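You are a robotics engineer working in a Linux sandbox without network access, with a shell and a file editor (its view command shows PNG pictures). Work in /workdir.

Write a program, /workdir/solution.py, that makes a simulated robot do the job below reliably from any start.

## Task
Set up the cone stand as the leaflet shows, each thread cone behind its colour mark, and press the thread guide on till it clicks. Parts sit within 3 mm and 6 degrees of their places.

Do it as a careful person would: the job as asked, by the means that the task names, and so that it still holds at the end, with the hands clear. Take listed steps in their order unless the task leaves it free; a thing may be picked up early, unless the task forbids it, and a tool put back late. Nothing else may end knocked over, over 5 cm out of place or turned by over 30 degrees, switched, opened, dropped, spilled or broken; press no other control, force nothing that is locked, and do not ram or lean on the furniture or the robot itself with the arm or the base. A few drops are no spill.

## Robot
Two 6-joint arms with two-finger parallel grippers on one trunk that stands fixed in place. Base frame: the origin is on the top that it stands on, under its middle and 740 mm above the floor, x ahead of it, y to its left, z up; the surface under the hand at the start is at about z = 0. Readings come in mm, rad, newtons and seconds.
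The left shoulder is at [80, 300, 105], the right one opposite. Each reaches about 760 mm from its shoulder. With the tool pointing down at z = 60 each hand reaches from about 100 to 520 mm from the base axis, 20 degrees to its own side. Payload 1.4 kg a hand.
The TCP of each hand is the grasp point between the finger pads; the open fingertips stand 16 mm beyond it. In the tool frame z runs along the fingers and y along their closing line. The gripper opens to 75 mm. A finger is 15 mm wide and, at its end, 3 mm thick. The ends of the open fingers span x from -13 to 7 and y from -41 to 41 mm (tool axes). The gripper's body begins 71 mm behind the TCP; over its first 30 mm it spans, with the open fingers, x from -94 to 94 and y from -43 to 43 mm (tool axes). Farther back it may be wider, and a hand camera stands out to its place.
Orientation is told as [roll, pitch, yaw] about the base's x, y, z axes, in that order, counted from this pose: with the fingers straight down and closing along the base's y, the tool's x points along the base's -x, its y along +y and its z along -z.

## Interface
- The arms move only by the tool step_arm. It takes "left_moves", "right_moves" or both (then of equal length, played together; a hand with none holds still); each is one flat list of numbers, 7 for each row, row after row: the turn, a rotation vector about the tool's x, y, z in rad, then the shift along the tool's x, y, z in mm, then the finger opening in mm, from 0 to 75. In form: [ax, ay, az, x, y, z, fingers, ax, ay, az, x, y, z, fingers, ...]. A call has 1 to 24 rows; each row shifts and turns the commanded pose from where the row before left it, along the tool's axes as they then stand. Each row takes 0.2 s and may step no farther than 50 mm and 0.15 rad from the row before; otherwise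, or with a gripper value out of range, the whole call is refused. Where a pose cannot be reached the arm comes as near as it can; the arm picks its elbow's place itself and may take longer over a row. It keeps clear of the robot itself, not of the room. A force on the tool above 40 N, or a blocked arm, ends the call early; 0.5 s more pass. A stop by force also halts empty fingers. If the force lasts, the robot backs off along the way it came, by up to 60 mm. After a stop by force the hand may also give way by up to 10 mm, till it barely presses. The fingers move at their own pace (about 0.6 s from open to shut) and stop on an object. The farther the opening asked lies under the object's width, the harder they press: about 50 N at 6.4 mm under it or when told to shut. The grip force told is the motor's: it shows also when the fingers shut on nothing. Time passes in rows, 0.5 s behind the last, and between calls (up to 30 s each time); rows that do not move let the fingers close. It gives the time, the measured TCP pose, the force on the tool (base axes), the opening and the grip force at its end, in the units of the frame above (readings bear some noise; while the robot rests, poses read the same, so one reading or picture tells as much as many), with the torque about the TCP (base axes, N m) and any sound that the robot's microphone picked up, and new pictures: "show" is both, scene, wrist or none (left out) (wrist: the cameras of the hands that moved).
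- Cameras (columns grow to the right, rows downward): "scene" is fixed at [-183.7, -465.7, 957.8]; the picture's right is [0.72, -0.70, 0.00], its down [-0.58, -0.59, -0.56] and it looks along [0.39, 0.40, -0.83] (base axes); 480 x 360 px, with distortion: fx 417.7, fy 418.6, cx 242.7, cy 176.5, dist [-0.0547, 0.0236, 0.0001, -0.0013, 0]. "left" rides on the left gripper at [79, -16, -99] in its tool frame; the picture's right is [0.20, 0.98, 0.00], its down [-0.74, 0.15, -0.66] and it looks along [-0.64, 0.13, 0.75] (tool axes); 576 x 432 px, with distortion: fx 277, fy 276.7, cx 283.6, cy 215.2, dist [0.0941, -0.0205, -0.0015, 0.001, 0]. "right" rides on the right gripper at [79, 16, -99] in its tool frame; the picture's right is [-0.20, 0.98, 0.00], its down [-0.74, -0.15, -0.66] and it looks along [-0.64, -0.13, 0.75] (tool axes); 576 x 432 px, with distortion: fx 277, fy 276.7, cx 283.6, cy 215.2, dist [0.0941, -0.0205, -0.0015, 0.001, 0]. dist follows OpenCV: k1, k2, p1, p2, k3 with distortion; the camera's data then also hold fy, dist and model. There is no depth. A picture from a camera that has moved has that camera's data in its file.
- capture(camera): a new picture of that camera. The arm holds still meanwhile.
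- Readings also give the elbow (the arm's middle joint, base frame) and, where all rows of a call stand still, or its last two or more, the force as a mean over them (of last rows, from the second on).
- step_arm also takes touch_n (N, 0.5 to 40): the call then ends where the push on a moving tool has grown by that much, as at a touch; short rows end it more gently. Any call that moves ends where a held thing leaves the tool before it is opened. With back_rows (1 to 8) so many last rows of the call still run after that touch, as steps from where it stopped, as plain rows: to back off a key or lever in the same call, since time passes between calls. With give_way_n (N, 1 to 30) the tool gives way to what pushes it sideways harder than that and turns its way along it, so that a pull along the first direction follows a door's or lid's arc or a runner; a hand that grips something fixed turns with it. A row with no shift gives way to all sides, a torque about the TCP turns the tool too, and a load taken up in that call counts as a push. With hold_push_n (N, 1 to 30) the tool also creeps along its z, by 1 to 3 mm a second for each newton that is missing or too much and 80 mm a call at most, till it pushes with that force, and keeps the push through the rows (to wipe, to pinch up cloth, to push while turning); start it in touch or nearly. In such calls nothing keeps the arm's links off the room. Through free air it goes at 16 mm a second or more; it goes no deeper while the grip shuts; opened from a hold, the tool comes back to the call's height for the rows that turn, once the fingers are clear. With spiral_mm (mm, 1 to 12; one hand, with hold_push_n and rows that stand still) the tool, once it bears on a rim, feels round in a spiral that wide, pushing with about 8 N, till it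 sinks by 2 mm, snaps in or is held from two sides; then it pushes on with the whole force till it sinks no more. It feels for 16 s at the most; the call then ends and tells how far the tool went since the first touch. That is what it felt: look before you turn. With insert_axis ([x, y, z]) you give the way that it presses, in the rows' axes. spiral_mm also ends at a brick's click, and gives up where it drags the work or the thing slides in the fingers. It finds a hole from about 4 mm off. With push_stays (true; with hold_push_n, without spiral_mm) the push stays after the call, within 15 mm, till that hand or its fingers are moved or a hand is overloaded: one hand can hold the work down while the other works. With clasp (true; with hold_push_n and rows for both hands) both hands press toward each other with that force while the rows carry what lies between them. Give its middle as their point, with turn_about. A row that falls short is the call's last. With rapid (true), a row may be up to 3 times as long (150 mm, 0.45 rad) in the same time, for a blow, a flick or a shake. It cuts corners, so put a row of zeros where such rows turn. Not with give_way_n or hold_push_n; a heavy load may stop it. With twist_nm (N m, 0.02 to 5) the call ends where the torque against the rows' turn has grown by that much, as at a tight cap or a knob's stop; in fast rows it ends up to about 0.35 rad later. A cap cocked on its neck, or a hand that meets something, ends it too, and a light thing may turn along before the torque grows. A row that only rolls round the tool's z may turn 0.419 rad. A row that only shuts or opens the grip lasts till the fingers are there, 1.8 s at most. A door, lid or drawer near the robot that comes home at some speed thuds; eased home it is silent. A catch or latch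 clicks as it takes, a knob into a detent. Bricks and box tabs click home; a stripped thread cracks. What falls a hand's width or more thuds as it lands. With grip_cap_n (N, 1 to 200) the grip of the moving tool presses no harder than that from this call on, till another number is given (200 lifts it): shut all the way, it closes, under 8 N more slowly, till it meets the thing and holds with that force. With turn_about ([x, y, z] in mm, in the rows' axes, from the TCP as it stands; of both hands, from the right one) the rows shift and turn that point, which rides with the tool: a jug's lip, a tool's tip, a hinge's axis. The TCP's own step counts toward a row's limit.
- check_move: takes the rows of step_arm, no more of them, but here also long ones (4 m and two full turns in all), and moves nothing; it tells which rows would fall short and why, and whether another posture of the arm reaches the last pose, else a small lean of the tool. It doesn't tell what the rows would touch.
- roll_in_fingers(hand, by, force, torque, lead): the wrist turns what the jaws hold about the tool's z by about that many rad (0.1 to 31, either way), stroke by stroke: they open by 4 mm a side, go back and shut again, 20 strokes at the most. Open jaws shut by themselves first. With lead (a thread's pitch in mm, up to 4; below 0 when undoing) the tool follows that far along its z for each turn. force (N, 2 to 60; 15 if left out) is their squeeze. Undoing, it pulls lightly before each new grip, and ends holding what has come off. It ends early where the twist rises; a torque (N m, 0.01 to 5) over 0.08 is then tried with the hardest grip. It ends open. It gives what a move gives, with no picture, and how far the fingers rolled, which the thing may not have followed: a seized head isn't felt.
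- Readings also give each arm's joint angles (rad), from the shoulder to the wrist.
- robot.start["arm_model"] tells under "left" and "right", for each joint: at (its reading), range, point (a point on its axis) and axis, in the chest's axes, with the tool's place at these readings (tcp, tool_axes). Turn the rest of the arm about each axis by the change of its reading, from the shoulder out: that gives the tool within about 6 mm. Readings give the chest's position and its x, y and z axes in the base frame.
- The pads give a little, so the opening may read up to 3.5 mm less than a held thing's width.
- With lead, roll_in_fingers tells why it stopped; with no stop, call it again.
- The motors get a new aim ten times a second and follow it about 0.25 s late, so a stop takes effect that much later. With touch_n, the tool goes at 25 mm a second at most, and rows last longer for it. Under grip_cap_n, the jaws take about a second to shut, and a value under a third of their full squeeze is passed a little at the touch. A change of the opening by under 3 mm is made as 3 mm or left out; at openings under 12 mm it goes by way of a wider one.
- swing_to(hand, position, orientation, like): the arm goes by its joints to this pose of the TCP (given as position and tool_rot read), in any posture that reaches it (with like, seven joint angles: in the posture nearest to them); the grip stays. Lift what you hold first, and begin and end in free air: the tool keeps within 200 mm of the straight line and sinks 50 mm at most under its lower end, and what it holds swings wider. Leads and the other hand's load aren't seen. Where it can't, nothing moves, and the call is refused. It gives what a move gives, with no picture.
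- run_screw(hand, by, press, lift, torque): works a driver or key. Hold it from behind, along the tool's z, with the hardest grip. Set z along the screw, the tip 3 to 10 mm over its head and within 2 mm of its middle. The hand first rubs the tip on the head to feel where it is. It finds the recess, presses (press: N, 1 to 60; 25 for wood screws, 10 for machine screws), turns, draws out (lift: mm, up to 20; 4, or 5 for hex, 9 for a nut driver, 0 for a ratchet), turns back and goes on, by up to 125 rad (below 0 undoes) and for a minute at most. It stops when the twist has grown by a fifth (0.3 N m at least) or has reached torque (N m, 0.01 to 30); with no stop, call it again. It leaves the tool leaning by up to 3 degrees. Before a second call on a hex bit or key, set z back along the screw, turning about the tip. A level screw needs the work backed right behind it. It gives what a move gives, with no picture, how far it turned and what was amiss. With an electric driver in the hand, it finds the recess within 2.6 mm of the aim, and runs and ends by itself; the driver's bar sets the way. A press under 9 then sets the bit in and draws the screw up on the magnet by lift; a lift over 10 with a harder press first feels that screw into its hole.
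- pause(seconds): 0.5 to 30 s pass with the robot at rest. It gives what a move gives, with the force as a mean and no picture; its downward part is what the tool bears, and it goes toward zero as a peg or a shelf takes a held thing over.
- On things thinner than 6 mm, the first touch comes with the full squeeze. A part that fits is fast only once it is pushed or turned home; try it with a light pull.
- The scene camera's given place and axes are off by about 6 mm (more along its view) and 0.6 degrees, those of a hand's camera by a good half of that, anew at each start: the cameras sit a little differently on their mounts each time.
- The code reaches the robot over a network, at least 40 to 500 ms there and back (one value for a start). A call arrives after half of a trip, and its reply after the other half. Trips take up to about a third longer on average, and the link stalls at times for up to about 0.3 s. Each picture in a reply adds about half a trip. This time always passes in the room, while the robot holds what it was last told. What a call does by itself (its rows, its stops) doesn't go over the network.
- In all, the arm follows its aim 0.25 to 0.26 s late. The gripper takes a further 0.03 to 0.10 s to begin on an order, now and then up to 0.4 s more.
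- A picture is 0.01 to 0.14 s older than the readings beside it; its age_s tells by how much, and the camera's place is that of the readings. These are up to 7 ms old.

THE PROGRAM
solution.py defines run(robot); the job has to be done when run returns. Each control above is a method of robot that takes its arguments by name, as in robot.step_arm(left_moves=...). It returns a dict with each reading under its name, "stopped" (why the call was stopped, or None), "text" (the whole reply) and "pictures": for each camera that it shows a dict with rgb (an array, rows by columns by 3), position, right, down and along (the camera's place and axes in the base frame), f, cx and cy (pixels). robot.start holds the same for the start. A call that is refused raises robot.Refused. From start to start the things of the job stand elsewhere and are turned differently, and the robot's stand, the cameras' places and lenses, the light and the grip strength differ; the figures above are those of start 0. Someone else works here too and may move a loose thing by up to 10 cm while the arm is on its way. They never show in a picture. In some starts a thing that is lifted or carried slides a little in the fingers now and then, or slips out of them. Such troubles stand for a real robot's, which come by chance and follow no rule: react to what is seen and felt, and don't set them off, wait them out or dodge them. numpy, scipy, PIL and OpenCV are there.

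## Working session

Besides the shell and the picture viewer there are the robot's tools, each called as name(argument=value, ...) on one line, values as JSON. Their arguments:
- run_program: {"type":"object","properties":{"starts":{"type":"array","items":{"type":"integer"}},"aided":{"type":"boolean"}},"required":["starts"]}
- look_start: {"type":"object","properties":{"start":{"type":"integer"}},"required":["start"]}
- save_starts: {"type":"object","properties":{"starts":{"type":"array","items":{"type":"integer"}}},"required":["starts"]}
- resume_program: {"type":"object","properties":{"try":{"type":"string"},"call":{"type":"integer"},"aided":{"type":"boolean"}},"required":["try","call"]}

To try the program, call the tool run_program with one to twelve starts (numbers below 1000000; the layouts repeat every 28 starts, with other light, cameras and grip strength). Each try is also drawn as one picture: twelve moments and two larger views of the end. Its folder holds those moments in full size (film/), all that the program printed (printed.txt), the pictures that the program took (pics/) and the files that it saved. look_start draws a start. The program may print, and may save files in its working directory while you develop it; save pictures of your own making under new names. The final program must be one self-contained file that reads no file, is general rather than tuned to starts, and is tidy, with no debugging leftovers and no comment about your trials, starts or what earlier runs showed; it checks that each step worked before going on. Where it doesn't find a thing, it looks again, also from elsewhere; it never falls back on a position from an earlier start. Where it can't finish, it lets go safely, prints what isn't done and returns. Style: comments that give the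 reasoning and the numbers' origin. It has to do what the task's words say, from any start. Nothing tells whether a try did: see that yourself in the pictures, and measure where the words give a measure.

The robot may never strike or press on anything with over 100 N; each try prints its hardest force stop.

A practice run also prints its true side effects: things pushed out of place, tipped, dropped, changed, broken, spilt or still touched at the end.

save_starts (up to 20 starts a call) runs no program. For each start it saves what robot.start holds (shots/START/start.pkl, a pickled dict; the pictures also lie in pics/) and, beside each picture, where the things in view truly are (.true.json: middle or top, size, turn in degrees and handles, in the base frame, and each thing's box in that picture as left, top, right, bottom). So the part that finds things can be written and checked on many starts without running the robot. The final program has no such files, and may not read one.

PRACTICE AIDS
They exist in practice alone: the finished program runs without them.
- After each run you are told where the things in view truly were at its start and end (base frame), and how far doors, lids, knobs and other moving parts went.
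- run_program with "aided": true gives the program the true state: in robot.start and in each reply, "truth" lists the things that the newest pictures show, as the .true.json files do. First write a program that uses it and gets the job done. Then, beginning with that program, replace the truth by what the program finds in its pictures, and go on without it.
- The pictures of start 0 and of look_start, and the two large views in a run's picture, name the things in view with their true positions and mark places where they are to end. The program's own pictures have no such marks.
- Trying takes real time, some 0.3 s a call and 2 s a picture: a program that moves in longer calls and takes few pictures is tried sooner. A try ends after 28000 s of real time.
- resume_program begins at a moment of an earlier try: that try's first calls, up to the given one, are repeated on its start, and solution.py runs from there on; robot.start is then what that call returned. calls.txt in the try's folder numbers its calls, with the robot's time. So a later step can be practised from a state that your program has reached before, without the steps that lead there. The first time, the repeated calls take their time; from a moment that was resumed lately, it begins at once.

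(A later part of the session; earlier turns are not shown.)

```bash
cd /workdir && cat src/c_vision.py src/d_things.py
```

```text
# ---------------------------------------------------------------- pictures and outline fitting

FAINTEST = 0.02            # contrast of the faintest edge that counts; grain and wood figure stay under it
BLEED = 0.45               # pixels by which a bright ground eats into the outline of a dark part
EITHER = (0, 0, 0)         # the tone of bare metal, which may be lighter or darker than what is behind it

# Colours are told by three sums of log R, G, B: brightness, blue over red, green over both. Counted from those of
# the table's wood in the same picture, they don't depend on exposure or cast, and the last two not on shade either.
HUE_AXES = np.array([[1 / 3, -1, -0.5], [1 / 3, 0, 1], [1 / 3, 1, -0.5]], np.float32)
WOOD_HUE = (-0.52, 0.045)
LOOKS = {"dark": ((-0.65, 0.46, -0.06), (1.1, 0.3, 0.15)),       # middle and spread
         "pale": ((0.4, 0.37, -0.03), (0.8, 0.22, 0.15)),
         "metal": ((0.0, 0.3, -0.045), (2.0, 0.33, 0.06)),
         "timber": ((0.3, 0.09, 0.04), (2.0, 0.16, 0.04)),
         "yellow": ((-0.37, -1.24, 0.56), (1.5, 0.6, 0.35)),
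         "green": ((-0.55, 0.62, 0.53), (1.5, 0.45, 0.3)),
         "red": ((-0.8, -0.77, -0.65), (1.5, 0.5, 0.4)),
         "blue": ((-0.58, 1.35, -0.15), (1.5, 0.55, 0.3))}


def ahead_of_lens(c, near=8.0):
    """A convex solid in camera coordinates, cut off just in front of the lens."""
    front = c[:, 2] > near
    if front.all() or not front.any():
        return c[front]
    a, b = c[front][:, None], c[~front][None]
    cut = a + (b - a) * ((a[..., 2] - near) / (a[..., 2] - b[..., 2] + 1e-9))[..., None]
    return np.vstack([c[front], cut.reshape(-1, 3)])


def silhouette(c, step):
    """Points on the outline of a convex solid, `step` rad apart, and the outline's direction there."""
    c = ahead_of_lens(c)
    if len(c) < 3:
        return np.zeros((0, 3)), np.zeros((0, 3))
    hull = cv2.convexHull((1000 * c[:, :2] / c[:, 2:]).astype(np.float32), returnPoints=False).ravel()
    a, b = c[hull], c[np.roll(hull, -1)]
    ends = np.r_[0, np.cumsum(norm(unit(a) - unit(b)) + 1e-9)]
    count = max(8, int(ends[-1] / step))
    at = (np.arange(count) + 0.5) * ends[-1] / count
    k = np.searchsorted(ends, at) - 1
    t = (at - ends[k]) / (ends[k + 1] - ends[k])
    t = t * norm(a)[k] / (t * norm(a)[k] + (1 - t) * norm(b)[k])
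    return a[k] + (b - a)[k] * t[:, None], unit(b - a)[k]


class View:
    """A picture, the camera pose believed for it, and the part of it that the robot itself does not cover."""

    def __init__(self, picture, camera):
        self.camera = camera
        self.rgb = cv2.GaussianBlur(np.asarray(picture["rgb"], np.float32), (0, 0), 0.6)
        self.size = np.array(self.rgb.shape[1::-1])
        self.focal = np.array([picture["f"], picture.get("fy", picture["f"])], float)
        self.centre = np.array([picture["cx"], picture["cy"]], float)
        self.dist = np.array(picture.get("dist", np.zeros(5)), float)
        self.free = np.zeros(self.rgb.shape[:2], np.uint8)
        self.free[4:-4, 4:-4] = 1

    def pixels(self, c):
        n = c[..., :2] / np.maximum(c[..., 2:], 1.0)
        x, y = n[..., 0], n[..., 1]
        k1, k2, p1, p2, k3 = self.dist
        r = np.minimum(x * x + y * y, 2.0)     # the polynomial holds only as far as the picture's corners
        radial = 1 + r * (k1 + r * (k2 + r * k3))
        bent = np.stack([x * radial + 2 * p1 * x * y + p2 * (r + 2 * x * x),
                         y * radial + 2 * p2 * x * y + p1 * (r + 2 * y * y)], -1)
        return bent * self.focal + self.centre

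    def local(self, points):
        return apply(inverse(self.camera), points)

    def lookup(self, image, c):
        """An image's values at points in camera coordinates; those at its corner for points behind the lens."""
        p = (np.clip(self.pixels(c), 0, self.size - 1) * (c[..., 2:] > 9)).round().astype(int)
        return image[p[..., 1], p[..., 0]]

    def colours(self, pixels):
        p = pixels.astype(np.float32)
        return cv2.remap(self.rgb, p[..., 0], p[..., 1], cv2.INTER_LINEAR, borderMode=cv2.BORDER_REPLICATE)

    def likeness(self, look):
        """An image of how much each pixel has a look (see LOOKS): +1 fully, -1 not at all, 0 where the robot is."""
        hues = cv2.GaussianBlur(np.log(self.rgb + 8) @ HUE_AXES, (0, 0), 1.0)
        sample = hues[::3, ::3][self.free[::3, ::3] > 0]
        wood = sample[(np.abs(sample[:, 1:] - WOOD_HUE) < (0.25, 0.12)).all(1)]
        reference = np.median(wood, 0) if len(wood) > 200 else np.r_[np.median(sample[:, 0]), WOOD_HUE]
        middle, width = LOOKS[look]
        return np.clip(3 * (1 - norm((hues - reference - middle) / width)), -1, 1) * self.free

    def blot(self, image, solids, margin):
        """Clears the image where these solids show, and `margin` pixels round them."""
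        for solid in solids:
            rim = silhouette(self.local(solid), 0.03)[0]
            if len(rim):
                polygon = np.clip(self.pixels(rim), -3000, 3000).round().astype(np.int32)
                cv2.fillPoly(image, [polygon], 0)
                cv2.polylines(image, [polygon], True, 0, 2 * margin)
        return image


class Outline:
    """The outline of a convex solid or face. `tone` weighs R, G, B so that the inside is the higher.

    `greyer` adds the ratio of blue to red, which tells grey things from wood and ignores their shadows and ribs.
    """

    def __init__(self, points, tone, weight=1.0, keep=None, facing=None, greyer=0.0):
        self.points, self.weight = points, weight
        self.tone = np.r_[np.divide(tone, np.abs(tone).sum() or 1), greyer]
        self.keep = keep          # picks, from points and the eye in the thing's axes, those on real edges
        self.facing = facing      # a face shows only from the side of this normal


def hidden(points, eye, screens):
    """Which points are behind a screen, or before one that looks the same. A screen is (faces, pose, alike)."""
    result = np.zeros(len(points), bool)
    for faces, place, alike in screens:
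        normals = faces[:, :3] @ place[:3, :3].T
        outside = normals @ (eye - where(place)) + faces[:, 3]
        rate = (points - eye) @ normals.T
        t = -outside / np.where(np.abs(rate) < 1e-9, 1e-9, rate)
        leave = np.minimum(np.where(rate >= 0, t, np.inf).min(1), np.inf if alike else 1 - 4 / norm(points - eye))
        result |= np.where(rate < 0, t, 0).max(1) < leave
    return result


class Edges:
    """Points on a thing's outlines, as one view should show them."""

    def __init__(self, view, outlines, place, screens=()):
        to_camera = inverse(view.camera) @ place
        back = inverse(to_camera)
        eye, rows = where(back), [np.zeros((0, 11))]
        for line in outlines:
            if line.facing is None or unit(eye - line.points.mean(0)) @ line.facing > 0.15:
                c, along = silhouette(apply(to_camera, line.points), 4 / view.focal[0])
                keep = line.keep(apply(back, c), eye) if line.keep and len(c) else np.ones(len(c), bool)
                rows.append(np.c_[c, along, np.tile([*line.tone, line.weight], (len(c), 1))][keep])
        rows = np.vstack(rows)
        rows = rows[view.lookup(view.free, rows[:, :3]) > 0]
        rows = rows[~hidden(apply(view.camera, rows[:, :3]), where(view.camera), screens)]
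        c = rows[:, :3]
        self.view, self.tone, self.weight, self.pixels = view, rows[:, 6:10], rows[:, 10], view.pixels(c)
        self.tangent = unit(view.pixels(c + 0.1 * rows[:, 3:6]) - self.pixels)
        self.outward = self.tangent[:, ::-1] * (1, -1)
        per_mm = np.stack([((view.pixels(c + 0.05 * axis) - self.pixels) * self.outward).sum(1) / 0.05
                           for axis in to_camera[:3, :3].T], 1)
        self.slopes = np.c_[np.cross(apply(back, c), per_mm), per_mm]    # outward pixels per unit of a step

    def consensus(self, contrast, roughness, reach):
        """How far out each edge lies if the whole outline is shifted to where it fits best.

        That is where it meets the most contrast, and where no edges of the ground run on into it.
        """
        shifts = grid(*[np.arange(-reach, reach + 1)] * 2)
        shifts = shifts[norm(shifts) <= reach]
        strength = np.tanh(cv2.GaussianBlur(contrast, (5, 1), 1.0).clip(0) / (3 * FAINTEST)) - np.tanh(roughness / (3 * FAINTEST))
        outs = self.outward @ shifts.T
        score = self.weight @ np.take_along_axis(strength, outs.round().astype(int) + reach, 1) / self.weight.sum()
        return outs[:, (score - 0.15 * (norm(shifts) / reach) ** 2).argmax(), None]

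    def measure(self, reach, whole=False):
        """How far out each edge truly lies (pixels), and whether one was found within reach.

        Matching the outline as a `whole` first keeps a thin thing's one side from being taken for its other.
        """
        if not len(self.pixels):
            return np.zeros(0), np.zeros(0, bool)
        s = np.arange(-reach - 2, reach + 3.0)
        across = self.pixels[:, None] + s[None, :, None] * self.outward[:, None]
        colours = sum(self.view.colours(across + k * self.tangent[:, None]) for k in (-1.2, 0, 1.2)) / 3
        grey = np.log((colours[..., 2] + 8) / (colours[..., 0] + 8)) * colours.mean((1, 2))[:, None]
        change, level = colours[:, :-2] - colours[:, 2:], (colours[:, :-2] + colours[:, 2:]).mean(2) + 30
        fall = np.where(self.tone[:, :3].any(1)[:, None], np.einsum("nsc,nc->ns", change, self.tone[:, :3]),
                        np.abs(change).mean(2)) + self.tone[:, 3:] * (grey[:, :-2] - grey[:, 2:])
        contrast = (fall / level)[:, 1:-1]
        peak = (fall[:, 1:-1] >= fall[:, :-2]) & (fall[:, 1:-1] > fall[:, 2:]) & (contrast > FAINTEST)
        odd = s[2:-2] / reach
        if whole:
            inside = across[:, 2:-2] - 3 * self.outward[:, None]
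            one, other = (self.view.colours(inside + k * self.tangent[:, None]) for k in (-1.5, 1.5))
            roughness = np.abs(one - other).mean(2) / ((one + other).mean(2) + 30)
            odd = (s[2:-2] - self.consensus(contrast, roughness, reach)) / 3
        merit = peak * (np.abs(odd) < 2) * np.sqrt(np.clip(contrast, 0, 0.3)) * np.exp(-0.5 * odd ** 2)
        k, n = merit.argmax(1) + 1, np.arange(len(fall))
        before, at, after = fall[n, k - 1], fall[n, k], fall[n, k + 1]
        fraction = 0.5 * (before - after) / np.minimum(before - 2 * at + after, -1e-6)
        return s[k + 1] + np.clip(fraction, -0.5, 0.5) + BLEED * (self.tone[:, 0] * self.tone[:, 3] < 0), merit.max(1) > 0


class Thing:
    """A kind of thing at a pose that is known to within the covariance `doubt`."""

    def __init__(self, kind, place, doubt=None, seat=None):
        self.kind, self.place, self.doubt = kind, place, doubt
        self.seat = seat                      # for a part that is mounted, its pose on the base
        self.shown, self.count = 0, 0         # how many of its outline points a fit sought, and found in place
        self.support = 0.0                    # the share of those found

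    @property
    def convincing(self):
        """Whether a fit found the thing. A base that is off along its length would still meet its long edges."""
        return self.count >= 20 and self.support > (0.66 if self.kind.name == "base" and self.shown > 150 else 0.5)

    def solids(self):
        return [apply(self.place, s) for s in self.kind.solids]


VIEW_DOUBT = spread(0.3, 2.0)      # how far two calibrated views may disagree about a thing
SWELL = 0.25                       # pixels by which blur may widen or narrow a thing; so size tells little of distance


def fit(views, things, others=(), reaches=(9, 6, 3, 2), whole=0):
    """Refines some things' poses on their edges and returns them as new things, in the first view's frame.

    A thing with a seat rides on the first thing, and counts toward its support. Each further view may be a little
    off as a whole; what it then tells is how the things lie to each other. The first `whole` rounds match outlines
    as a whole.
    """
    count, pivot = len(things), things[0].place
    riding = np.array([t.seat is not None for t in things])
    guesses = [t.place if t.seat is None else t.seat for t in things] + [pivot] * len(views[1:])
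    doubts = [t.doubt for t in things] + [VIEW_DOUBT] * len(views[1:])
    prior, poses = np.linalg.inv(block_diag(*doubts, SWELL ** 2 * np.eye(count * len(views)))), np.array(guesses)

    def places():
        return np.where(riding[:, None, None], poses[0] @ poses[:count], poses[:count])

    for number, reach in enumerate(reaches):
        slopes, columns, now = [], [], places()
        for v, view in enumerate(views):
            shift = poses[count + v - 1] @ inverse(pivot) if v else HERE
            scene = [(t.kind, shift @ p) for t, p in [*zip(things, now), *((t, t.place) for t in others)]]
            for k, (kind, place) in enumerate(scene[:count]):
                edges = Edges(view, kind.outlines, place, kind.screens(view, place, scene[:k] + scene[k + 1:]))
                slope = np.zeros((len(edges.weight), len(poses), 6))
                slope[:, k] = edges.slopes * (1, 1, not kind.round, 1, 1, 1)
                if riding[k]:
                    slope[:, 0] = edges.slopes @ carried(poses[k])
                if v:
                    slope[:, count + v - 1] = edges.slopes @ carried(inverse(pivot) @ now[k])
                slopes.append(slope.reshape(-1, 6 * len(poses)))
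                columns.append((*edges.measure(reach, number < whole), edges.weight, np.full(len(slope), k)))
        slope = np.c_[np.vstack(slopes), block_diag(*[np.ones((len(s), 1)) for s in slopes])]
        offset, seen, weight, owner = map(np.concatenate, zip(*columns))
        step, drift = np.zeros(len(prior)), np.r_[step_between(np.array(guesses), poses).ravel(), np.zeros(len(slopes))]
        for scale in reach * np.array([1.0, 0.5, 0.3, 0.22, 0.22]):
            trust = seen * weight / (1 + ((offset - slope @ step) / scale) ** 2) ** 2
            trust = trust / (0.5 + 0.15 * reach) ** 2     # neighbouring points err together
            information = (slope.T * trust) @ slope + prior
            step = np.linalg.solve(information, (slope.T * trust) @ offset - prior @ drift)
        poses = nudged(poses, step[:6 * len(poses)].reshape(-1, 6))
    met, doubt = seen & (np.abs(offset - slope @ step) < 0.9), np.linalg.inv(information)
    results = [Thing(t.kind, place, doubt[6 * k:6 * k + 6, 6 * k:6 * k + 6]) for k, (t, place) in enumerate(zip(things, places()))]
    for k, result in enumerate(results):
        mine = (owner == k) | (riding[owner] & (k == 0))
        result.shown, result.count = mine.sum(), (met & mine).sum()
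        result.support = weight[met & mine].sum() / max(weight[mine].sum(), 1e-9)
    return results


def clearest(views, corners, count):
    """The indices of those views that show the most of some points, from nearest."""
    merits = np.array([v.lookup(v.free, v.local(corners)).mean() / norm(corners.mean(0) - where(v.camera)) for v in views])
    return [k for k in np.argsort(-merits)[:count] if merits[k] > 0.4 * merits.max()]


def sweep(views, images, kind, stances, spots, apart):
    """Rough poses, best first, at which the images (+1 like the kind, -1 unlike, 0 unknown) show its shape.

    Poses at one spot differ by the angle `apart` at least.
    """
    scores, pitch = np.zeros((len(stances), len(spots))), kind.pitch
    cells = np.unique((spots / (10 * pitch)).round(), axis=0, return_inverse=True)[1].ravel()
    shapes = [(core, 1 / len(kind.cores)) for core in kind.cores] + [(hole, -0.25) for hole in kind.holes]
    for cell in range(cells.max(initial=-1) + 1):      # the outline hardly changes within a cell
        near = cells == cell
        places = shifted(stances, spots[near].mean(0))
        chosen = clearest(views, apply(places[::7], np.vstack(kind.cores)).reshape(-1, 3), 3)
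        for view, image in ((views[v], images[v]) for v in chosen):
            shifts = ((spots[near] - spots[near].mean(0)) @ view.camera[:3, :3])[:, None]
            for k, to_camera in enumerate(inverse(view.camera) @ places):
                for shape, weight in shapes:
                    rim, along = silhouette(apply(to_camera, shape), 2.5 * pitch / norm(where(to_camera)))
                    if len(rim):
                        out = 0.8 * pitch * unit(np.cross(along, rim))
                        contrast = view.lookup(image, rim - out + shifts) - view.lookup(image, rim + out + shifts)
                        scores[k, near] += weight * contrast.mean(1) / (len(chosen) + 0.5)
    while scores.size and scores.max() > 0.1:
        k, n = np.unravel_index(scores.argmax(), scores.shape)
        yield shifted(stances[k], spots[n])
        similar = norm(step_between(stances[k], stances)[:, :3]) < apart
        scores[np.ix_(similar, norm(spots - spots[n]) < 4 * pitch)] = 0


# ---------------------------------------------------------------- the things (origin: middle of the underside)

DARK = (-1, -1, -1)
SIDE_TILTS = (-120, -105, -90, -75, -60, -45, -30, 60, 75, 90, 105, 120)      # of grips for a part that has fallen over


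class Kind:
    """What all things of one kind share.

    `solids` are kept clear of; the first `flat` of them are supports that lie on the table and hide nothing.
    `cores` have the kind's `look` and `holes` don't; they serve to find it, in steps of `pitch` mm.
    `outlines` serve to measure it. `stances` are the ways in which it may rest, at about one of the `levels`.
    `turns` map it onto itself. `lookalikes` don't, but give it much the same outline; each comes with the share of
    its outline by which it must fit better, to make up for being less likely.
    """

    def __init__(self, name, look, solids, outlines, cores=None, holes=(), flat=0, stances=(HERE,), levels=(0,),
                 turns=1, lookalikes=(), pitch=4.0):
        self.name, self.look, self.solids, self.outlines, self.levels = name, look, solids, outlines, levels
        self.cores, self.holes, self.flat, self.pitch = solids[:1] if cores is None else cores, holes, flat, pitch
        self.stances, self.turns, self.round = np.array(stances), about(UP, circle(turns)), turns > 4
        self.lookalikes = lookalikes
        self.faces = [np.unique(ConvexHull(s).equations.round(3), axis=0) for s in solids[flat:]]
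        corners = np.vstack(self.cores)
        self.middle = (corners.min(0) + corners.max(0)) / 2
        self.radius = norm(np.vstack(solids) - self.middle).max()

    def screens(self, view, place, others):
        """What may hide this thing's outlines: its own solids (shrunk by 1 mm) and others near the line of sight."""
        result = [(faces + (0, 0, 0, 1.0), place, False) for faces in self.faces]
        sight = apply(place, self.middle) - where(view.camera)
        for kind, other in others:
            to = apply(other, kind.middle) - where(view.camera)
            if norm(unit(to) - unit(sight)) < 1.2 * (kind.radius / norm(to) + self.radius / norm(sight)):
                result += [(faces - (0, 0, 0, 1.5), other, kind.look == self.look == "dark") for faces in kind.faces]
        return result

    def headed(self, stance):
        """A stance in all the headings that look different: 15 degrees apart, or 5 if a core is long."""
        poses = about(UP, circle(24 if np.ptp(np.vstack(self.cores), axis=0).max() < 120 else 72)) @ stance
        alike = [k for k, p in enumerate(poses) if k and norm(step_between(p, stance @ self.turns)[:, :3]).min() < 0.01]
        return poses[:min(alike, default=None)]

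    def nearest(self, place, other):
        """Of the poses that look like `place`, the one that is turned least from `other`."""
        if self.round:
            return place @ about(UP, yaw_of(inverse(place) @ other))
        alike = place @ self.turns
        return alike[norm(step_between(alike, other)[:, :3]).argmin()]


class Grip:
    """A way to hold a part: the tool's pose in the part's axes, and the part's width between the fingers."""

    def __init__(self, spot, tool, touch, width, cost=0.0):
        self.tool = pose(spot) @ tool @ pose(np.negative(touch))     # `touch`, in tool axes, meets the part's `spot`
        self.width, self.cost = width, cost


class Part(Kind):
    """A kind of thing that the robot handles.

    `depth`: how far it slides onto its seat. `squeeze`: the grip force. `play`: how much wider the fingers open.
    `shut` is the opening asked for in a grip, and `held` the part's shape then. `steep`: how much a flat hand harms.
    """

    def __init__(self, *args, grips, depth, squeeze, play, steep=1.0, levels=(5,), **options):
        super().__init__(*args, levels=levels, **options)
        self.depth, self.squeeze, self.play, self.steep, self.shut, self.held = depth, squeeze, play, steep, 0, self
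        tools = np.array([g.tool for g in grips])
        gaps = Obstacles(self.solids).gap([apply(tools, s) for s in palm_solids(1) + palm_solids(-1)])
        self.grips = [g for g, gap in zip(grips, gaps) if gap > 3]


def lying(angle, height, length):
    """The stance of a round part on its side."""
    return about(Y, angle * DEG, (0, 0, height)) @ pose((0, 0, -length / 2))


def slanted(height, touch, width, tilts, yaw=0.0, cost=0.0):
    return [Grip(height * UP, aimed(yaw, t * DEG), touch, width, cost) for t in tilts]


def pad():
    """The fingertips' lowest corner stays 2 mm over the pad's underside, and 2.5 mm to the side of its middle.

    Felt gives way in the grip and turns oval; 10 mm of that make some 4 N, which is ample for a few grams.
    """
    grips = [Grip((-2.5, 0, 2), aimed(0, t * DEG), FINGERTIP, 59) for t in (5, 12, 18, 24, 30, 36)]
    solid, rim = lathe((29.5, 0), (29.5, 8), count=24), lathe((29.5, 0.7), (29.5, 7.3))
    part = Part("felt pad", "dark", [solid], [Outline(rim, DARK, greyer=1.5)], turns=24, levels=(15, 4), grips=grips,
                depth=72, squeeze=12, play=10)
    part.shut = 49
    oval = (1, part.shut / 59, 1)
    part.held = Kind(part.name, "dark", [solid * oval], turns=24,
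                     outlines=[Outline(rim * oval, DARK, greyer=1.5), Outline(lathe((3.5, 8)) * oval, DARK, 2, facing=UP)])
    return part


def holder():
    """Its eight fins make a ragged outline, which therefore counts less than its round foot and bore."""
    whole = lathe((18, 0), (18, 2.5), (14.2, 36), (12, 42))
    outlines = [Outline(whole, DARK, keep=lambda p, eye: p[:, 2] < 4, greyer=2),
                Outline(whole, DARK, 0.5, keep=lambda p, eye: p[:, 2] >= 4, greyer=2),
                Outline(lathe((3.27, 42.7)), DARK, facing=UP), Outline(lathe((3.27, 0)), DARK, facing=-UP)]
    # The last ones keep the camera and palm just off the table both where it lies and where it stands, either end up.
    grips = slanted(22, (1, 0, 9), 32, (0, 10, 18, 25, 32, 40, 48, *SIDE_TILTS))
    grips += slanted(30, (1, 0, 10), 31, (55,), cost=0.5) + slanted(20, (1, 0, 9), 32, (-135,))
    return Part("cone holder", "dark", [lathe((18, 0), (14.5, 36), (12.3, 42), count=16)], outlines, turns=24,
                stances=(HERE, lying(95, 16, 42)), lookalikes=[(about(X, np.pi, 42 * UP), 0.1)],
                grips=grips, depth=64, squeeze=30, play=16)


THREADS = {"yellow": (0.5, 0.5, -1), "green": (-1, 1, 0), "red": (1, -1, 0), "blue": (-1, 0, 1)}    # their tones


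def cone(colour):
    thread = ((27, 7.5), (20.8, 89.2), (19.6, 95))
    outlines = [Outline(lathe(*thread), THREADS[colour], keep=lambda p, eye: p[:, 2] < 92),
                Outline(lathe((9.8, 106)), DARK, facing=UP),
                Outline(lathe((14.15, 95), (12.1, 106)), (0, 0, 1), keep=lambda p, eye: p[:, 2] > 96)]
    solids = [lathe((27, 0), *thread, count=16), lathe((14.15, 95), (12.1, 106), count=12)]
    grips = slanted(74, (1, 0, 8), 44, (-45, -30, 0, 10, 18, 25, 32, 40, 48)) + slanted(55, (1, 0, 8), 47, (45, *SIDE_TILTS), cost=0.5)
    return Part(colour + " thread cone", colour, solids, outlines, cores=[lathe(*thread, count=16)], turns=24,
                stances=(HERE, lying(94.3, 23.5, 106)), pitch=5.5, grips=grips, depth=64, squeeze=25, play=14)


MAST_LENGTH = 196.0


def mast():
    """Its faces mirror much the same colour, so only its silhouette shows. Both ends are chamfered."""
    bar = block(14, 8, 0, MAST_LENGTH)
    outline = Outline(np.vstack([block(14, 8, 2, MAST_LENGTH - 2), block(12, 6, 0, MAST_LENGTH)]), EITHER)
    grips = [g for height, cost in ((183, 0), (165, 0.02), (135, 0.1)) for yaw, width in ((0, 8), (np.pi / 2, 14))
             for g in slanted(height, (0, 0, 6), width, (10, 20, 30, 40, 50, 60, 75, 90), yaw, cost)]
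    # Where it lies flat, the fingertips' lowest corner comes within 1 mm of the table.
    grips += [Grip((0, 3, height), aimed(np.pi / 2, t * DEG), (7 if t > 90 else -5.1, 0, 16), 14, 0.6)
              for height in (182, 160, 130, 98) for t in (53, 60, 68, 78, 90, 105, 120, 132)]
    part = Part("mast", "metal", [bar], [outline], turns=2, pitch=3.0, grips=grips, depth=28, squeeze=40, play=18, steep=0.2,
                stances=[about(X, np.pi / 2, (0, MAST_LENGTH / 2, 4))], levels=(4,))
    part.turns = np.concatenate([part.turns, about(X, np.pi, MAST_LENGTH * UP) @ part.turns])    # both ends are alike
    return part


HUB_TOP = 26.5


def guide():
    """It is held by its rod, beside the hub: so the hand may lean any way, as it must to reach the mast's top."""
    hub, height = block(23.5, 19.45, 0, HUB_TOP), 21.6
    rods = [along_x(lathe((2, a), (2, b), count=8)) + height * UP for a, b in ((-140, -70), (-70, -12), (12, 70), (70, 140))]
    eyelets = [block(12, 3, 9, 20) + u * X for u in SPINDLES]
    rod = along_x(lathe((2.2, -140), (2.2, 140), count=12)) + height * UP
    outlines = [Outline(hub, DARK, greyer=1.5), Outline(rod, EITHER, keep=lambda p, eye: np.abs(p[:, 0]) > 16, greyer=3)]
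    grips = [Grip((25, 0, height), about(X, lean * DEG) @ aimed(0, tilt * DEG), (1, 0, 10), 4,
                  max(0, abs(lean) - 45) / 30 + tilt / 100)
             for lean in (-90, -75, -60, -48, -36, -24, -12, 0, 12, 24, 36, 48, 60, 75, 90) for tilt in (0, 16, 30)]
    rolls = about(X, circle(4), HUB_TOP / 2 * UP) @ pose(-HUB_TOP / 2 * UP)      # only the rod's place tells them apart
    return Part("thread guide", "dark", [hub] + rods + eyelets, outlines, turns=2, pitch=3.0, grips=grips, depth=18,
                squeeze=50, play=12, steep=0, stances=(HERE, shifted(rolls[1], -3.5 * UP), rolls[2]),
                lookalikes=[(roll, 0.02) for roll in rolls[1:]])


SPINDLES = (-132, -54, 54, 132)       # along the base's x; the colour marks lie on their -y side
PLATE_TOP, SOCKET_TOP, SPINDLE_TOP = 12.0, 39.6, 84.0


def marks():
    return [block(31.8, 10.85, PLATE_TOP) + (u, -38.4, 0) for u in SPINDLES]


def base(colours=None):
    """Each mark shows best in the channel that its colour lacks; until the colours are read, all channels count."""
    plate, socket = rounded(343.4, 95.6, 16.4, 2.6, 11.3), block(23.55, 19.5, PLATE_TOP, SOCKET_TOP)
    spindles = [lathe((3, PLATE_TOP), (3, 81), (1.3, SPINDLE_TOP), count=12) + u * X for u in SPINDLES]
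    lacks = {"yellow": (0, 0, -1), "green": (-1, 0, 0), "red": (0, -1, 0), "blue": (-1, 0, 0)}
    outlines = [Outline(plate, (-0.4, 0, 1), 0.7, keep=lambda p, eye: p[:, 2] > 10.5),
                Outline(rounded(343.7, 95.25, 16.4, 3.1, 11.6), (-0.7, 0, 1), 0.2, keep=lambda p, eye: p[:, 2] < 5),
                Outline(socket, DARK), Outline(block(14.2, 8.2, SOCKET_TOP), DARK, facing=UP)]
    outlines += [Outline(m, lacks[colours[k]] if colours else DARK) for k, m in enumerate(marks())]
    outlines += [Outline(s, EITHER, 0.3) for s in spindles]
    return Kind("base", "pale", [block(344, 96, 0, PLATE_TOP), socket] + spindles, outlines, [plate],
                [socket] + marks(), flat=1, pitch=6.0)


BOARD_TOP = 8.0


def board(name, width, depth, pegs, turns):
    """A wooden tray. The edges of its top are the ones to see: on the far side as outline, on the near side as ridge."""
    slab = block(width, depth, 0, BOARD_TOP)
    outlines = [Outline(block(width, depth, BOARD_TOP + 0.3), (0, 1, 0))]
    return Kind(name, "timber", [slab] + pegs, outlines, flat=1, turns=turns, pitch=7.0)


# The pad tray has a 3 x 3 grid of places, 76 mm apart: four pads on pedestals, four bare pegs, the mast's socket.
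PAD_PLACES = np.array([(-76, -76, 15), (0, -76, 15), (76, -76, 15), (-76, 0, 15)], float)
BARE_PEGS = np.array([(0, 0, 0), (76, 0, 0), (-76, 76, 0), (0, 76, 0)], float)
MAST_PLACE = np.array([76, 76, BOARD_TOP])


def tray():
    pegs = [lathe((2.7, BOARD_TOP), (2.7, 25), count=8) + (x, y, 0) for x, y, _ in (*PAD_PLACES, *BARE_PEGS)]
    return board("pad tray", 224, 224, pegs + [block(24, 20, 0, 26) + MAST_PLACE], 1)


def full_tray():
    """The tray with its pads on: their pattern is easy to find, and it tells which way round the tray lies."""
    pads = [PAD.outlines[0].points + p for p in PAD_PLACES]
    solids = TRAY.solids[:1] + [PAD.solids[0] + p for p in PAD_PLACES] + [MAST.solids[0] + MAST_PLACE]
    return Kind("pad tray", "dark", solids, TRAY.outlines + [Outline(p, DARK, greyer=1.5) for p in pads], pads, flat=1, pitch=8.0)


def leaflet():
    """An A3 sheet that leans back by 27 degrees; the origin is the middle of its lower edge."""
    sheet = np.array([(x, y, z) for x, z in ((0, 0), (134, 265)) for y in (-210, 210)], float)
    lower = np.minimum(sheet, (50.6, 999, 100))
    return Kind("leaflet", "pale", [np.vstack([sheet, sheet[:2] + 193 * X])],
                [Outline(sheet, (-0.5, 0, 1), keep=lambda p, eye: p[:, 2] < 60)], [lower], pitch=12.0)


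PAD, HOLDER, MAST, GUIDE = pad(), holder(), mast(), guide()
CONES = {colour: cone(colour) for colour in THREADS}
TRAY = tray()
FULL_TRAY, LEAFLET = full_tray(), leaflet()
CONE_TRAY = board("cone tray", 190, 190, [], 4)
REST = board("guide rest", 90, 56, [block(14, 8, BOARD_TOP, 27)], 2)
```

```bash
cd /workdir && cat src/e_plans.py
```

```text
# ---------------------------------------------------------------- planning

BACK_OFF = 55.0      # the open hand comes and goes along its fingers by this much
LIFT = 35.0          # takes any part off its peg or out of its socket (26 mm at most)
HOVER = 24.0         # a part waits this far over the tip of its seat to be measured
SUNK = 2.5           # flat supports count as this much lower, since fingertips must come close to them
ROOMY = 20.0         # the gap wanted on the way between places


class Scene:
    """The arms and all things known, with the questions of where a hand may go."""

    def __init__(self, arms):
        self.arms, self.things = arms, []
        self.stand = None         # the base, once it is found
        self.stand_found = True   # whether it was in its place when last looked for
        self.floor = 0.0          # the level up to which things may reach that are not known, or have been moved
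        self.walls = []
        self.setbacks = []        # tool poses at which something went wrong; others are preferred
        self.caution = 1.0        # the share of the usual reserves that plans keep
        self.random = np.random.default_rng(0)

    def of(self, kind):
        return [t for t in self.things if t.kind is kind]

    def update(self):
        """Mounted parts go with the base, and held ones with their hand."""
        for thing in self.things:
            if thing.seat is not None:
                thing.place = self.stand.place @ thing.seat
        for arm in self.arms:
            if arm.load:
                arm.load.place = arm.tool @ inverse(arm.grip.tool)

    def loose(self):
        return [t for t in self.things if all(t is not arm.load for arm in self.arms)]

    def assembly(self):
        """The base and those mounted parts whose outlines help to locate it."""
        return [self.stand] + [t for t in self.things if t.seat is not None and t.kind.look != "dark"]

    def other(self, arm):
        return self.arms[arm is self.arms[0]]

    def fixtures(self, without=()):
        """The things, the arms' feet, and the pole of the scene camera between them."""
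        solids = [lathe((50, 0), (50, 700), count=8) - 20 * X]
        solids += [lathe((55, 0), (55, 140), count=8) + arm.chain.foot for arm in self.arms]
        for thing in self.loose():
            if thing not in without:
                solids += [s - SUNK * UP * (k < thing.kind.flat) for k, s in enumerate(thing.solids())]
        return solids

    def obstacles(self, arm=None, without=(), also=()):
        """What a hand must keep clear of. Given an arm, the other arm is among it, as it stands and as in `also`.

        The robot's own guard wants a wider berth between its arms than their shapes do.
        """
        limbs = [b[0] for b in self.other(arm).bodies(self.other(arm).q[None])] if arm else []
        return Obstacles(self.fixtures(without) + self.walls + [block(3000, 3000, -100, -SUNK)], [*limbs, *also])

    def gaps(self, arm, q, obstacles):
        """For each posture, the gap to the obstacles and the height over what may stand unknown on the table."""
        bodies = arm.bodies(q)
        gap = np.minimum(obstacles.gap(bodies), arm.load_gap(q) if arm.load else FAR)
        return np.stack([gap, np.concatenate(bodies, 1)[..., 2].min(1) - self.floor], -1)

    def way(self, arm, goal):
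        """Joint angles from where the arm is to `goal`, clear of everything; None if no such way is found.

        Tried are the straight way in joint space and ways bent at two points: first by raising the whole arm about
        its shoulder, then at random round the best so far.
        """
        start, obstacles = arm.q, self.obstacles(arm)
        length = norm((goal - start) * JOINT_REACH)
        t = np.linspace(0, 1, int(length / 22) + 10)
        t = 0.5 * t + 0.5 * t * t * (3 - 2 * t)         # gentler at both ends
        bends = np.array([np.interp(t, (0, 0.22, 0.78, 1), hat) for hat in ((0, 1, 0, 0), (0, 0, 1, 0))]).T
        ends, ramp = self.gaps(arm, np.array([start, goal]), obstacles), 0.3 * length * t[:, None]
        if ends[1, 0] < -3:
            return None
        wanted = np.minimum(ROOMY, np.minimum(ends[0] + ramp, ends[1] + ramp[::-1])).ravel()
        rooms = np.minimum(0.02, arm.room(np.array([start, goal])).min() - 1e-6)
        raises = np.zeros((16, 2, 6))
        raises[..., 1] = -grid((0.0, 0.1, 0.22, 0.4), (0.0, 0.1, 0.22, 0.4))
        best, best_cost, best_short = None, np.inf, np.inf
        for attempt in range(9):
            if attempt < 2:
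                trials = raises[1:] if attempt else raises[:1]
            else:
                trials = best + self.random.normal(size=(24, 2, 6)) * (0.15, 0.15, 0.2, 0.2, 0.15, 0.15) * (0.6 + attempt % 2)
            paths = start + np.outer(t, goal - start) + bends @ trials
            short = np.maximum(0, wanted - self.gaps(arm, paths.reshape(-1, 6), obstacles).reshape(len(paths), -1))
            cost = (short ** 2).sum(1) + 0.2 * norm(np.diff(paths, axis=1) * JOINT_REACH).sum(1)
            cost = cost + 1e6 * (arm.room(paths).min(1) < rooms)
            if cost.min() < best_cost:
                k = cost.argmin()
                best, best_cost, path = trials[k], cost[k], paths[k]
                best_short = (short[k] / np.maximum(wanted, 6)).max() if best_cost < 1e6 else np.inf
            if best_short < (0.15 if attempt < 3 else 0.4):
                break
        return path[1:] if best_short < 0.6 else None

    def viewpoints(self, arm, point, distance, seen=(), through=(), also=(), across=None, steep=0.65):
        """Joint angles from which the arm's camera has a free view of a point, best first.

        The point is put into the near half of the picture, which the fingers leave free. The things in `through`
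        don't count as blocking the view, and the solids in `also` are kept clear of. Preferred are postures unlike
        those in `seen`, lines of sight 60 degrees off the direction `across`, and those whose sine is at least `steep`.
        """
        heading = np.arctan2(*(point - arm.chain.foot)[1::-1])
        yaw, tilt, roll, down, aside = self.random.uniform((-110, -20, -30, 3, -25), (110, 75, 30, 22, 25), (12000, 5)).T * DEG
        stretch = self.random.uniform(-0.25, 0.85, len(yaw))       # from 0.8 to 2.3 times the distance wished for
        tools = aimed(heading + yaw, tilt) @ about(X, roll)
        sight = unit(np.c_[np.tan(aside), -np.tan(down), np.ones(len(yaw))]) * distance * np.exp(stretch)[:, None]
        tools = shifted(tools, point - where(tools @ arm.mount @ pose(sight)))
        eyes, q = where(tools @ arm.mount), arm.angles_for(tools)
        cost = arm.strain(tools) + 3 * stretch ** 2 + 5 * aside ** 2 + 6 * (down - 18 * DEG) ** 2 + 0.1 * norm(q - arm.q)
        cost += 4 * np.maximum(0, steep - unit(eyes - point)[:, 2])
        for earlier in seen:
            cost += 2.5 * np.exp(-(norm(q - earlier) / 0.6) ** 2)
        if across is not None:
            cost += 4 * (np.abs(unit((eyes - point) * (1, 1, 0)) @ across) - 0.5) ** 2
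        order = np.argsort(cost)[:np.isfinite(cost).sum()]
        other, obstacles = self.other(arm), self.obstacles(arm, also=also)
        limbs = [b[0] for b in other.bodies(other.q[None], loaded=False)]
        screens, barrier = Obstacles(self.fixtures(through) + limbs), Obstacles(limbs)
        for batch in np.array_split(order, max(1, len(order) // 100)):
            if len(batch):
                line = np.stack([eyes[batch], point + 35 * unit(eyes[batch] - point)], 1)
                free = (self.gaps(arm, q[batch], obstacles).min(1) > ROOMY) & (screens.gap([line]) > 0)
                # A way can be bent round the other hand, but not to its far side.
                yield from (goal for goal in q[batch[free]] if barrier.gap(arm.bodies(np.linspace(arm.q, goal, 20))).min() > -10)

    def spare_places(self, thing, stances):
        """Poses on the bare table, within reach of both hands or where the part is, with room for it all round."""
        spots = np.vstack([grid(np.arange(110, 450, 30), np.arange(-330, 331, 30), (0,)), where(thing.place) * (1, 1, 0)])
        places = shifted(stances[None], spots[:, None]).reshape(-1, 4, 4)
        fixtures, solids = Obstacles(self.fixtures([thing])), [apply(places, s) for s in thing.kind.solids]
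        gaps = np.minimum(fixtures.gap(solids[:1]), 2 * fixtures.gap(solids))       # a rod may reach over a tray
        return places[gaps > 14], (FAR - gaps[gaps > 14]) / FAR

    def misgivings(self, tools):
        """A cost for tool poses that are like those of earlier setbacks."""
        steps = [step_between(tool, tools) * (4, 4, 4, 0.02, 0.02, 0.02) for tool in self.setbacks]
        return sum(2 * np.exp(-norm(step) ** 2) for step in steps)

    def route(self, thing, seat=None):
        """The next leg of the best way for a part to the pose `seat`, or else to the table; None if there is none."""
        kind = thing.kind
        yaws = about(UP, circle(12))
        usual = kind.stances[:1] if kind.round else yaws[:6] @ kind.stances[0]
        choices = [[], usual, [*usual, *(y @ s for s in kind.stances[1:2] for y in yaws)]]
        if thing not in self.loose():       # if all else fails, it is put down as it hangs in the fingers
            choices.append(yaws @ shifted(thing.place, -where(thing.place) * (1, 1, 0) - np.vstack(thing.solids())[:, 2].min() * UP))
        for stances in choices:
            spare, crowding = self.spare_places(thing, np.reshape(stances, (-1, 4, 4)))
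            holds = Holds(self, thing, np.concatenate([[thing.place, thing.place if seat is None else seat], spare]))
            goals = np.r_[False, seat is not None, [seat is None] * len(spare)].astype(bool)
            leg = holds.first_leg(np.r_[0, 0, RELAY_COST + crowding], goals)
            if leg and (len(stances) or leg.cost < RELAY_COST):
                break
        return leg

    def pressing(self, point):
        """The arm and tool pose that give way least when pressing down on a point with shut fingers, or None."""
        ways = grid(circle(24), np.arange(0, 71, 5) * DEG)
        tools = pose(point) @ aimed(ways[:, 0], ways[:, 1]) @ pose(-FINGERTIP)
        raised, obstacles, options = shifted(tools, BACK_OFF * UP), self.obstacles(without=self.of(GUIDE) + self.of(MAST)), []
        for arm in self.arms:
            q = arm.angles_for(tools)
            pressed = q + (FIRM_PUSH + 2) * arm.yielding(q)
            cost = arm.strain(tools, 0.07) + arm.strain(raised) + self.misgivings(tools)
            cost += norm(where(arm.tool_at(pressed)) - where(tools)) / 50
            fine = (arm.room(pressed) > 0) & (obstacles.gap(arm.bodies(q, 0)) > 15)
            options += [(c, arm, tool) for c, tool in zip(cost[fine], tools[fine]) if np.isfinite(c)]
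        return min(options, key=lambda option: option[0])[1:] if options else None


Leg = namedtuple("Leg", "cost arm grip take give last")      # `take` and `give` are the tool's poses at its two ends
JOINT_REACH = np.array([400, 450, 350, 240, 170, 90])    # about how far the hand moves for a radian of each joint
RELAY_COST = 3.0                                         # as much as a grip with a very flat view


def flatness(tools):
    """A cost for the tool's tilt. Past some 30 degrees the camera's view gets flat, and a push downward makes the
    soft wrist swerve forward, which wedges a part on its spindle."""
    tilt = np.arctan2(-tools[..., 2, 0], -tools[..., 2, 2]) / DEG
    return (np.clip(tilt - 25, 0, 65) / 14) ** 2 + (np.maximum(0, 10 - tilt) / 25) ** 2


class Holds:
    """The costs of holding a part, by [place, arm, grip, turn]. Gaps to things are costly to check and added on demand.

    Place 0 is where the part is, place 1 its seat, the others are on the table.
    """

    def __init__(self, scene, thing, places):
        kind, holders = thing.kind, [arm for arm in scene.arms if arm.load is thing]
        self.scene, self.kind, self.places = scene, kind, places
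        self.grips = grips = [arm.grip for arm in holders] + kind.grips
        self.obstacles, self.checked = Obstacles(scene.fixtures([thing]) + scene.walls), set()
        self.tools = places[:, None, None] @ kind.turns @ np.array([g.tool for g in grips])[:, None]
        self.rises = np.where(np.arange(len(places)) == 1, kind.depth + HOVER, LIFT)
        self.cost = np.full((len(places), 2) + self.tools.shape[1:3], np.inf)
        # A grip never comes out quite as planned, so plans keep a reserve that the grip in hand may use up.
        self.reserve = np.where(np.arange(len(grips)) < len(holders), 0, scene.caution)
        hand = np.vstack(finger_solids(kind.grips[0].width) + palm_solids(1) + palm_solids(-1))
        lowest = np.stack([(tools[..., 2, :3] @ hand.T).min(-1) for tools in self.tools.swapaxes(0, 1)], 1)
        table = self.narrowness(lowest + self.tools[..., 2, 3] + SUNK, self.reserve[:, None])
        for a, arm in enumerate(scene.arms):
            p, g, t = np.nonzero(np.isfinite(table))
            p, g, t = np.array([p, g, t])[:, np.isfinite(arm.strain(self.tools[p, g, t], 0))]
            tools, margins = self.tools[p, g, t], 0.015 + 0.055 * self.reserve[g]
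            cost = arm.strain(tools, margins) + sum(arm.strain(stop, margins) / 2 for stop in self.stops(tools, self.rises[p]))
            awkward = np.array([grip.cost for grip in grips])[g] + kind.steep * flatness(tools)
            self.cost[p, a, g, t] = cost + table[p, g, t] + scene.misgivings(tools) + np.where(p == 1, 1.3, 0.3) * awkward
        for arm in holders:       # a part in the hand can start out only as it is held
            self.cost[0] = np.inf
            self.cost[0, scene.arms.index(arm), 0] = 0
            self.checked |= {(0, 0), (0, 1)}

    @staticmethod
    def stops(tools, rises):
        return tools @ pose(-BACK_OFF * UP), shifted(tools, np.multiply.outer(rises, UP))

    @staticmethod
    def narrowness(gap, reserve):
        """The cost of a gap. Shapes are drawn a few mm too large, and the last steps to a part are made by touch."""
        return np.where(gap > 7 * reserve - 6, 2 * np.maximum(0, 1 - gap / 12) ** 2, np.inf)

    def check(self, p, a):
        """Adds the cost of narrow gaps at one place, for one arm; tells whether that was still to do."""
        if (p, a) in self.checked:
            return False
        self.checked.add((p, a))
        arm, cost = self.scene.arms[a], self.cost[p, a]
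        for g, grip in enumerate(self.grips):
            near = np.isfinite(cost[g])
            if near.any():
                tools = self.tools[p, g, near]
                backed, raised = self.stops(tools, self.rises[p])
                swept = arm.angles_for(np.concatenate([tools, tools @ pose(-BACK_OFF / 2 * UP), backed, raised]))
                bodies = arm.bodies(swept, grip.width + self.kind.play, loaded=False)
                cost[g, near] += self.narrowness(self.obstacles.gap(bodies).reshape(4, -1).min(0), self.reserve[g])
        return True

    def first_leg(self, tolls, goals):
        """The first leg of the cheapest chain of up to four from place 0 to one of the goals, or None."""
        while True:
            cost = self.cost.min(3).reshape(len(self.places), -1)
            rest = np.where(goals, 0, np.inf)       # the cost from each place on
            links = []
            for _ in range(4):
                arrive = cost + (rest + tolls)[:, None]
                arrive[0] = np.inf
                through = cost + arrive.min(0)
                links.append((through.argmin(1), arrive.argmin(0)))
                rest = np.where(goals, 0, through.min(1))
            if not np.isfinite(rest[0]):
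                return None
            legs, p = [], 0
            for ways, ends in links[::-1]:
                if not goals[p]:
                    legs.append((p, *divmod(ways[p], len(self.grips)), ends[ways[p]]))
                    p = legs[-1][3]
            if not any([self.check(place, a) for p, a, _, end in legs for place in (p, end)]):
                _, a, g, end = legs[0]
                take, give = (self.tools[p, g, self.cost[p, a, g].argmin()] for p in (0, end))
                return Leg(rest[0], self.scene.arms[a], self.grips[g], take, give, end == 1)
```

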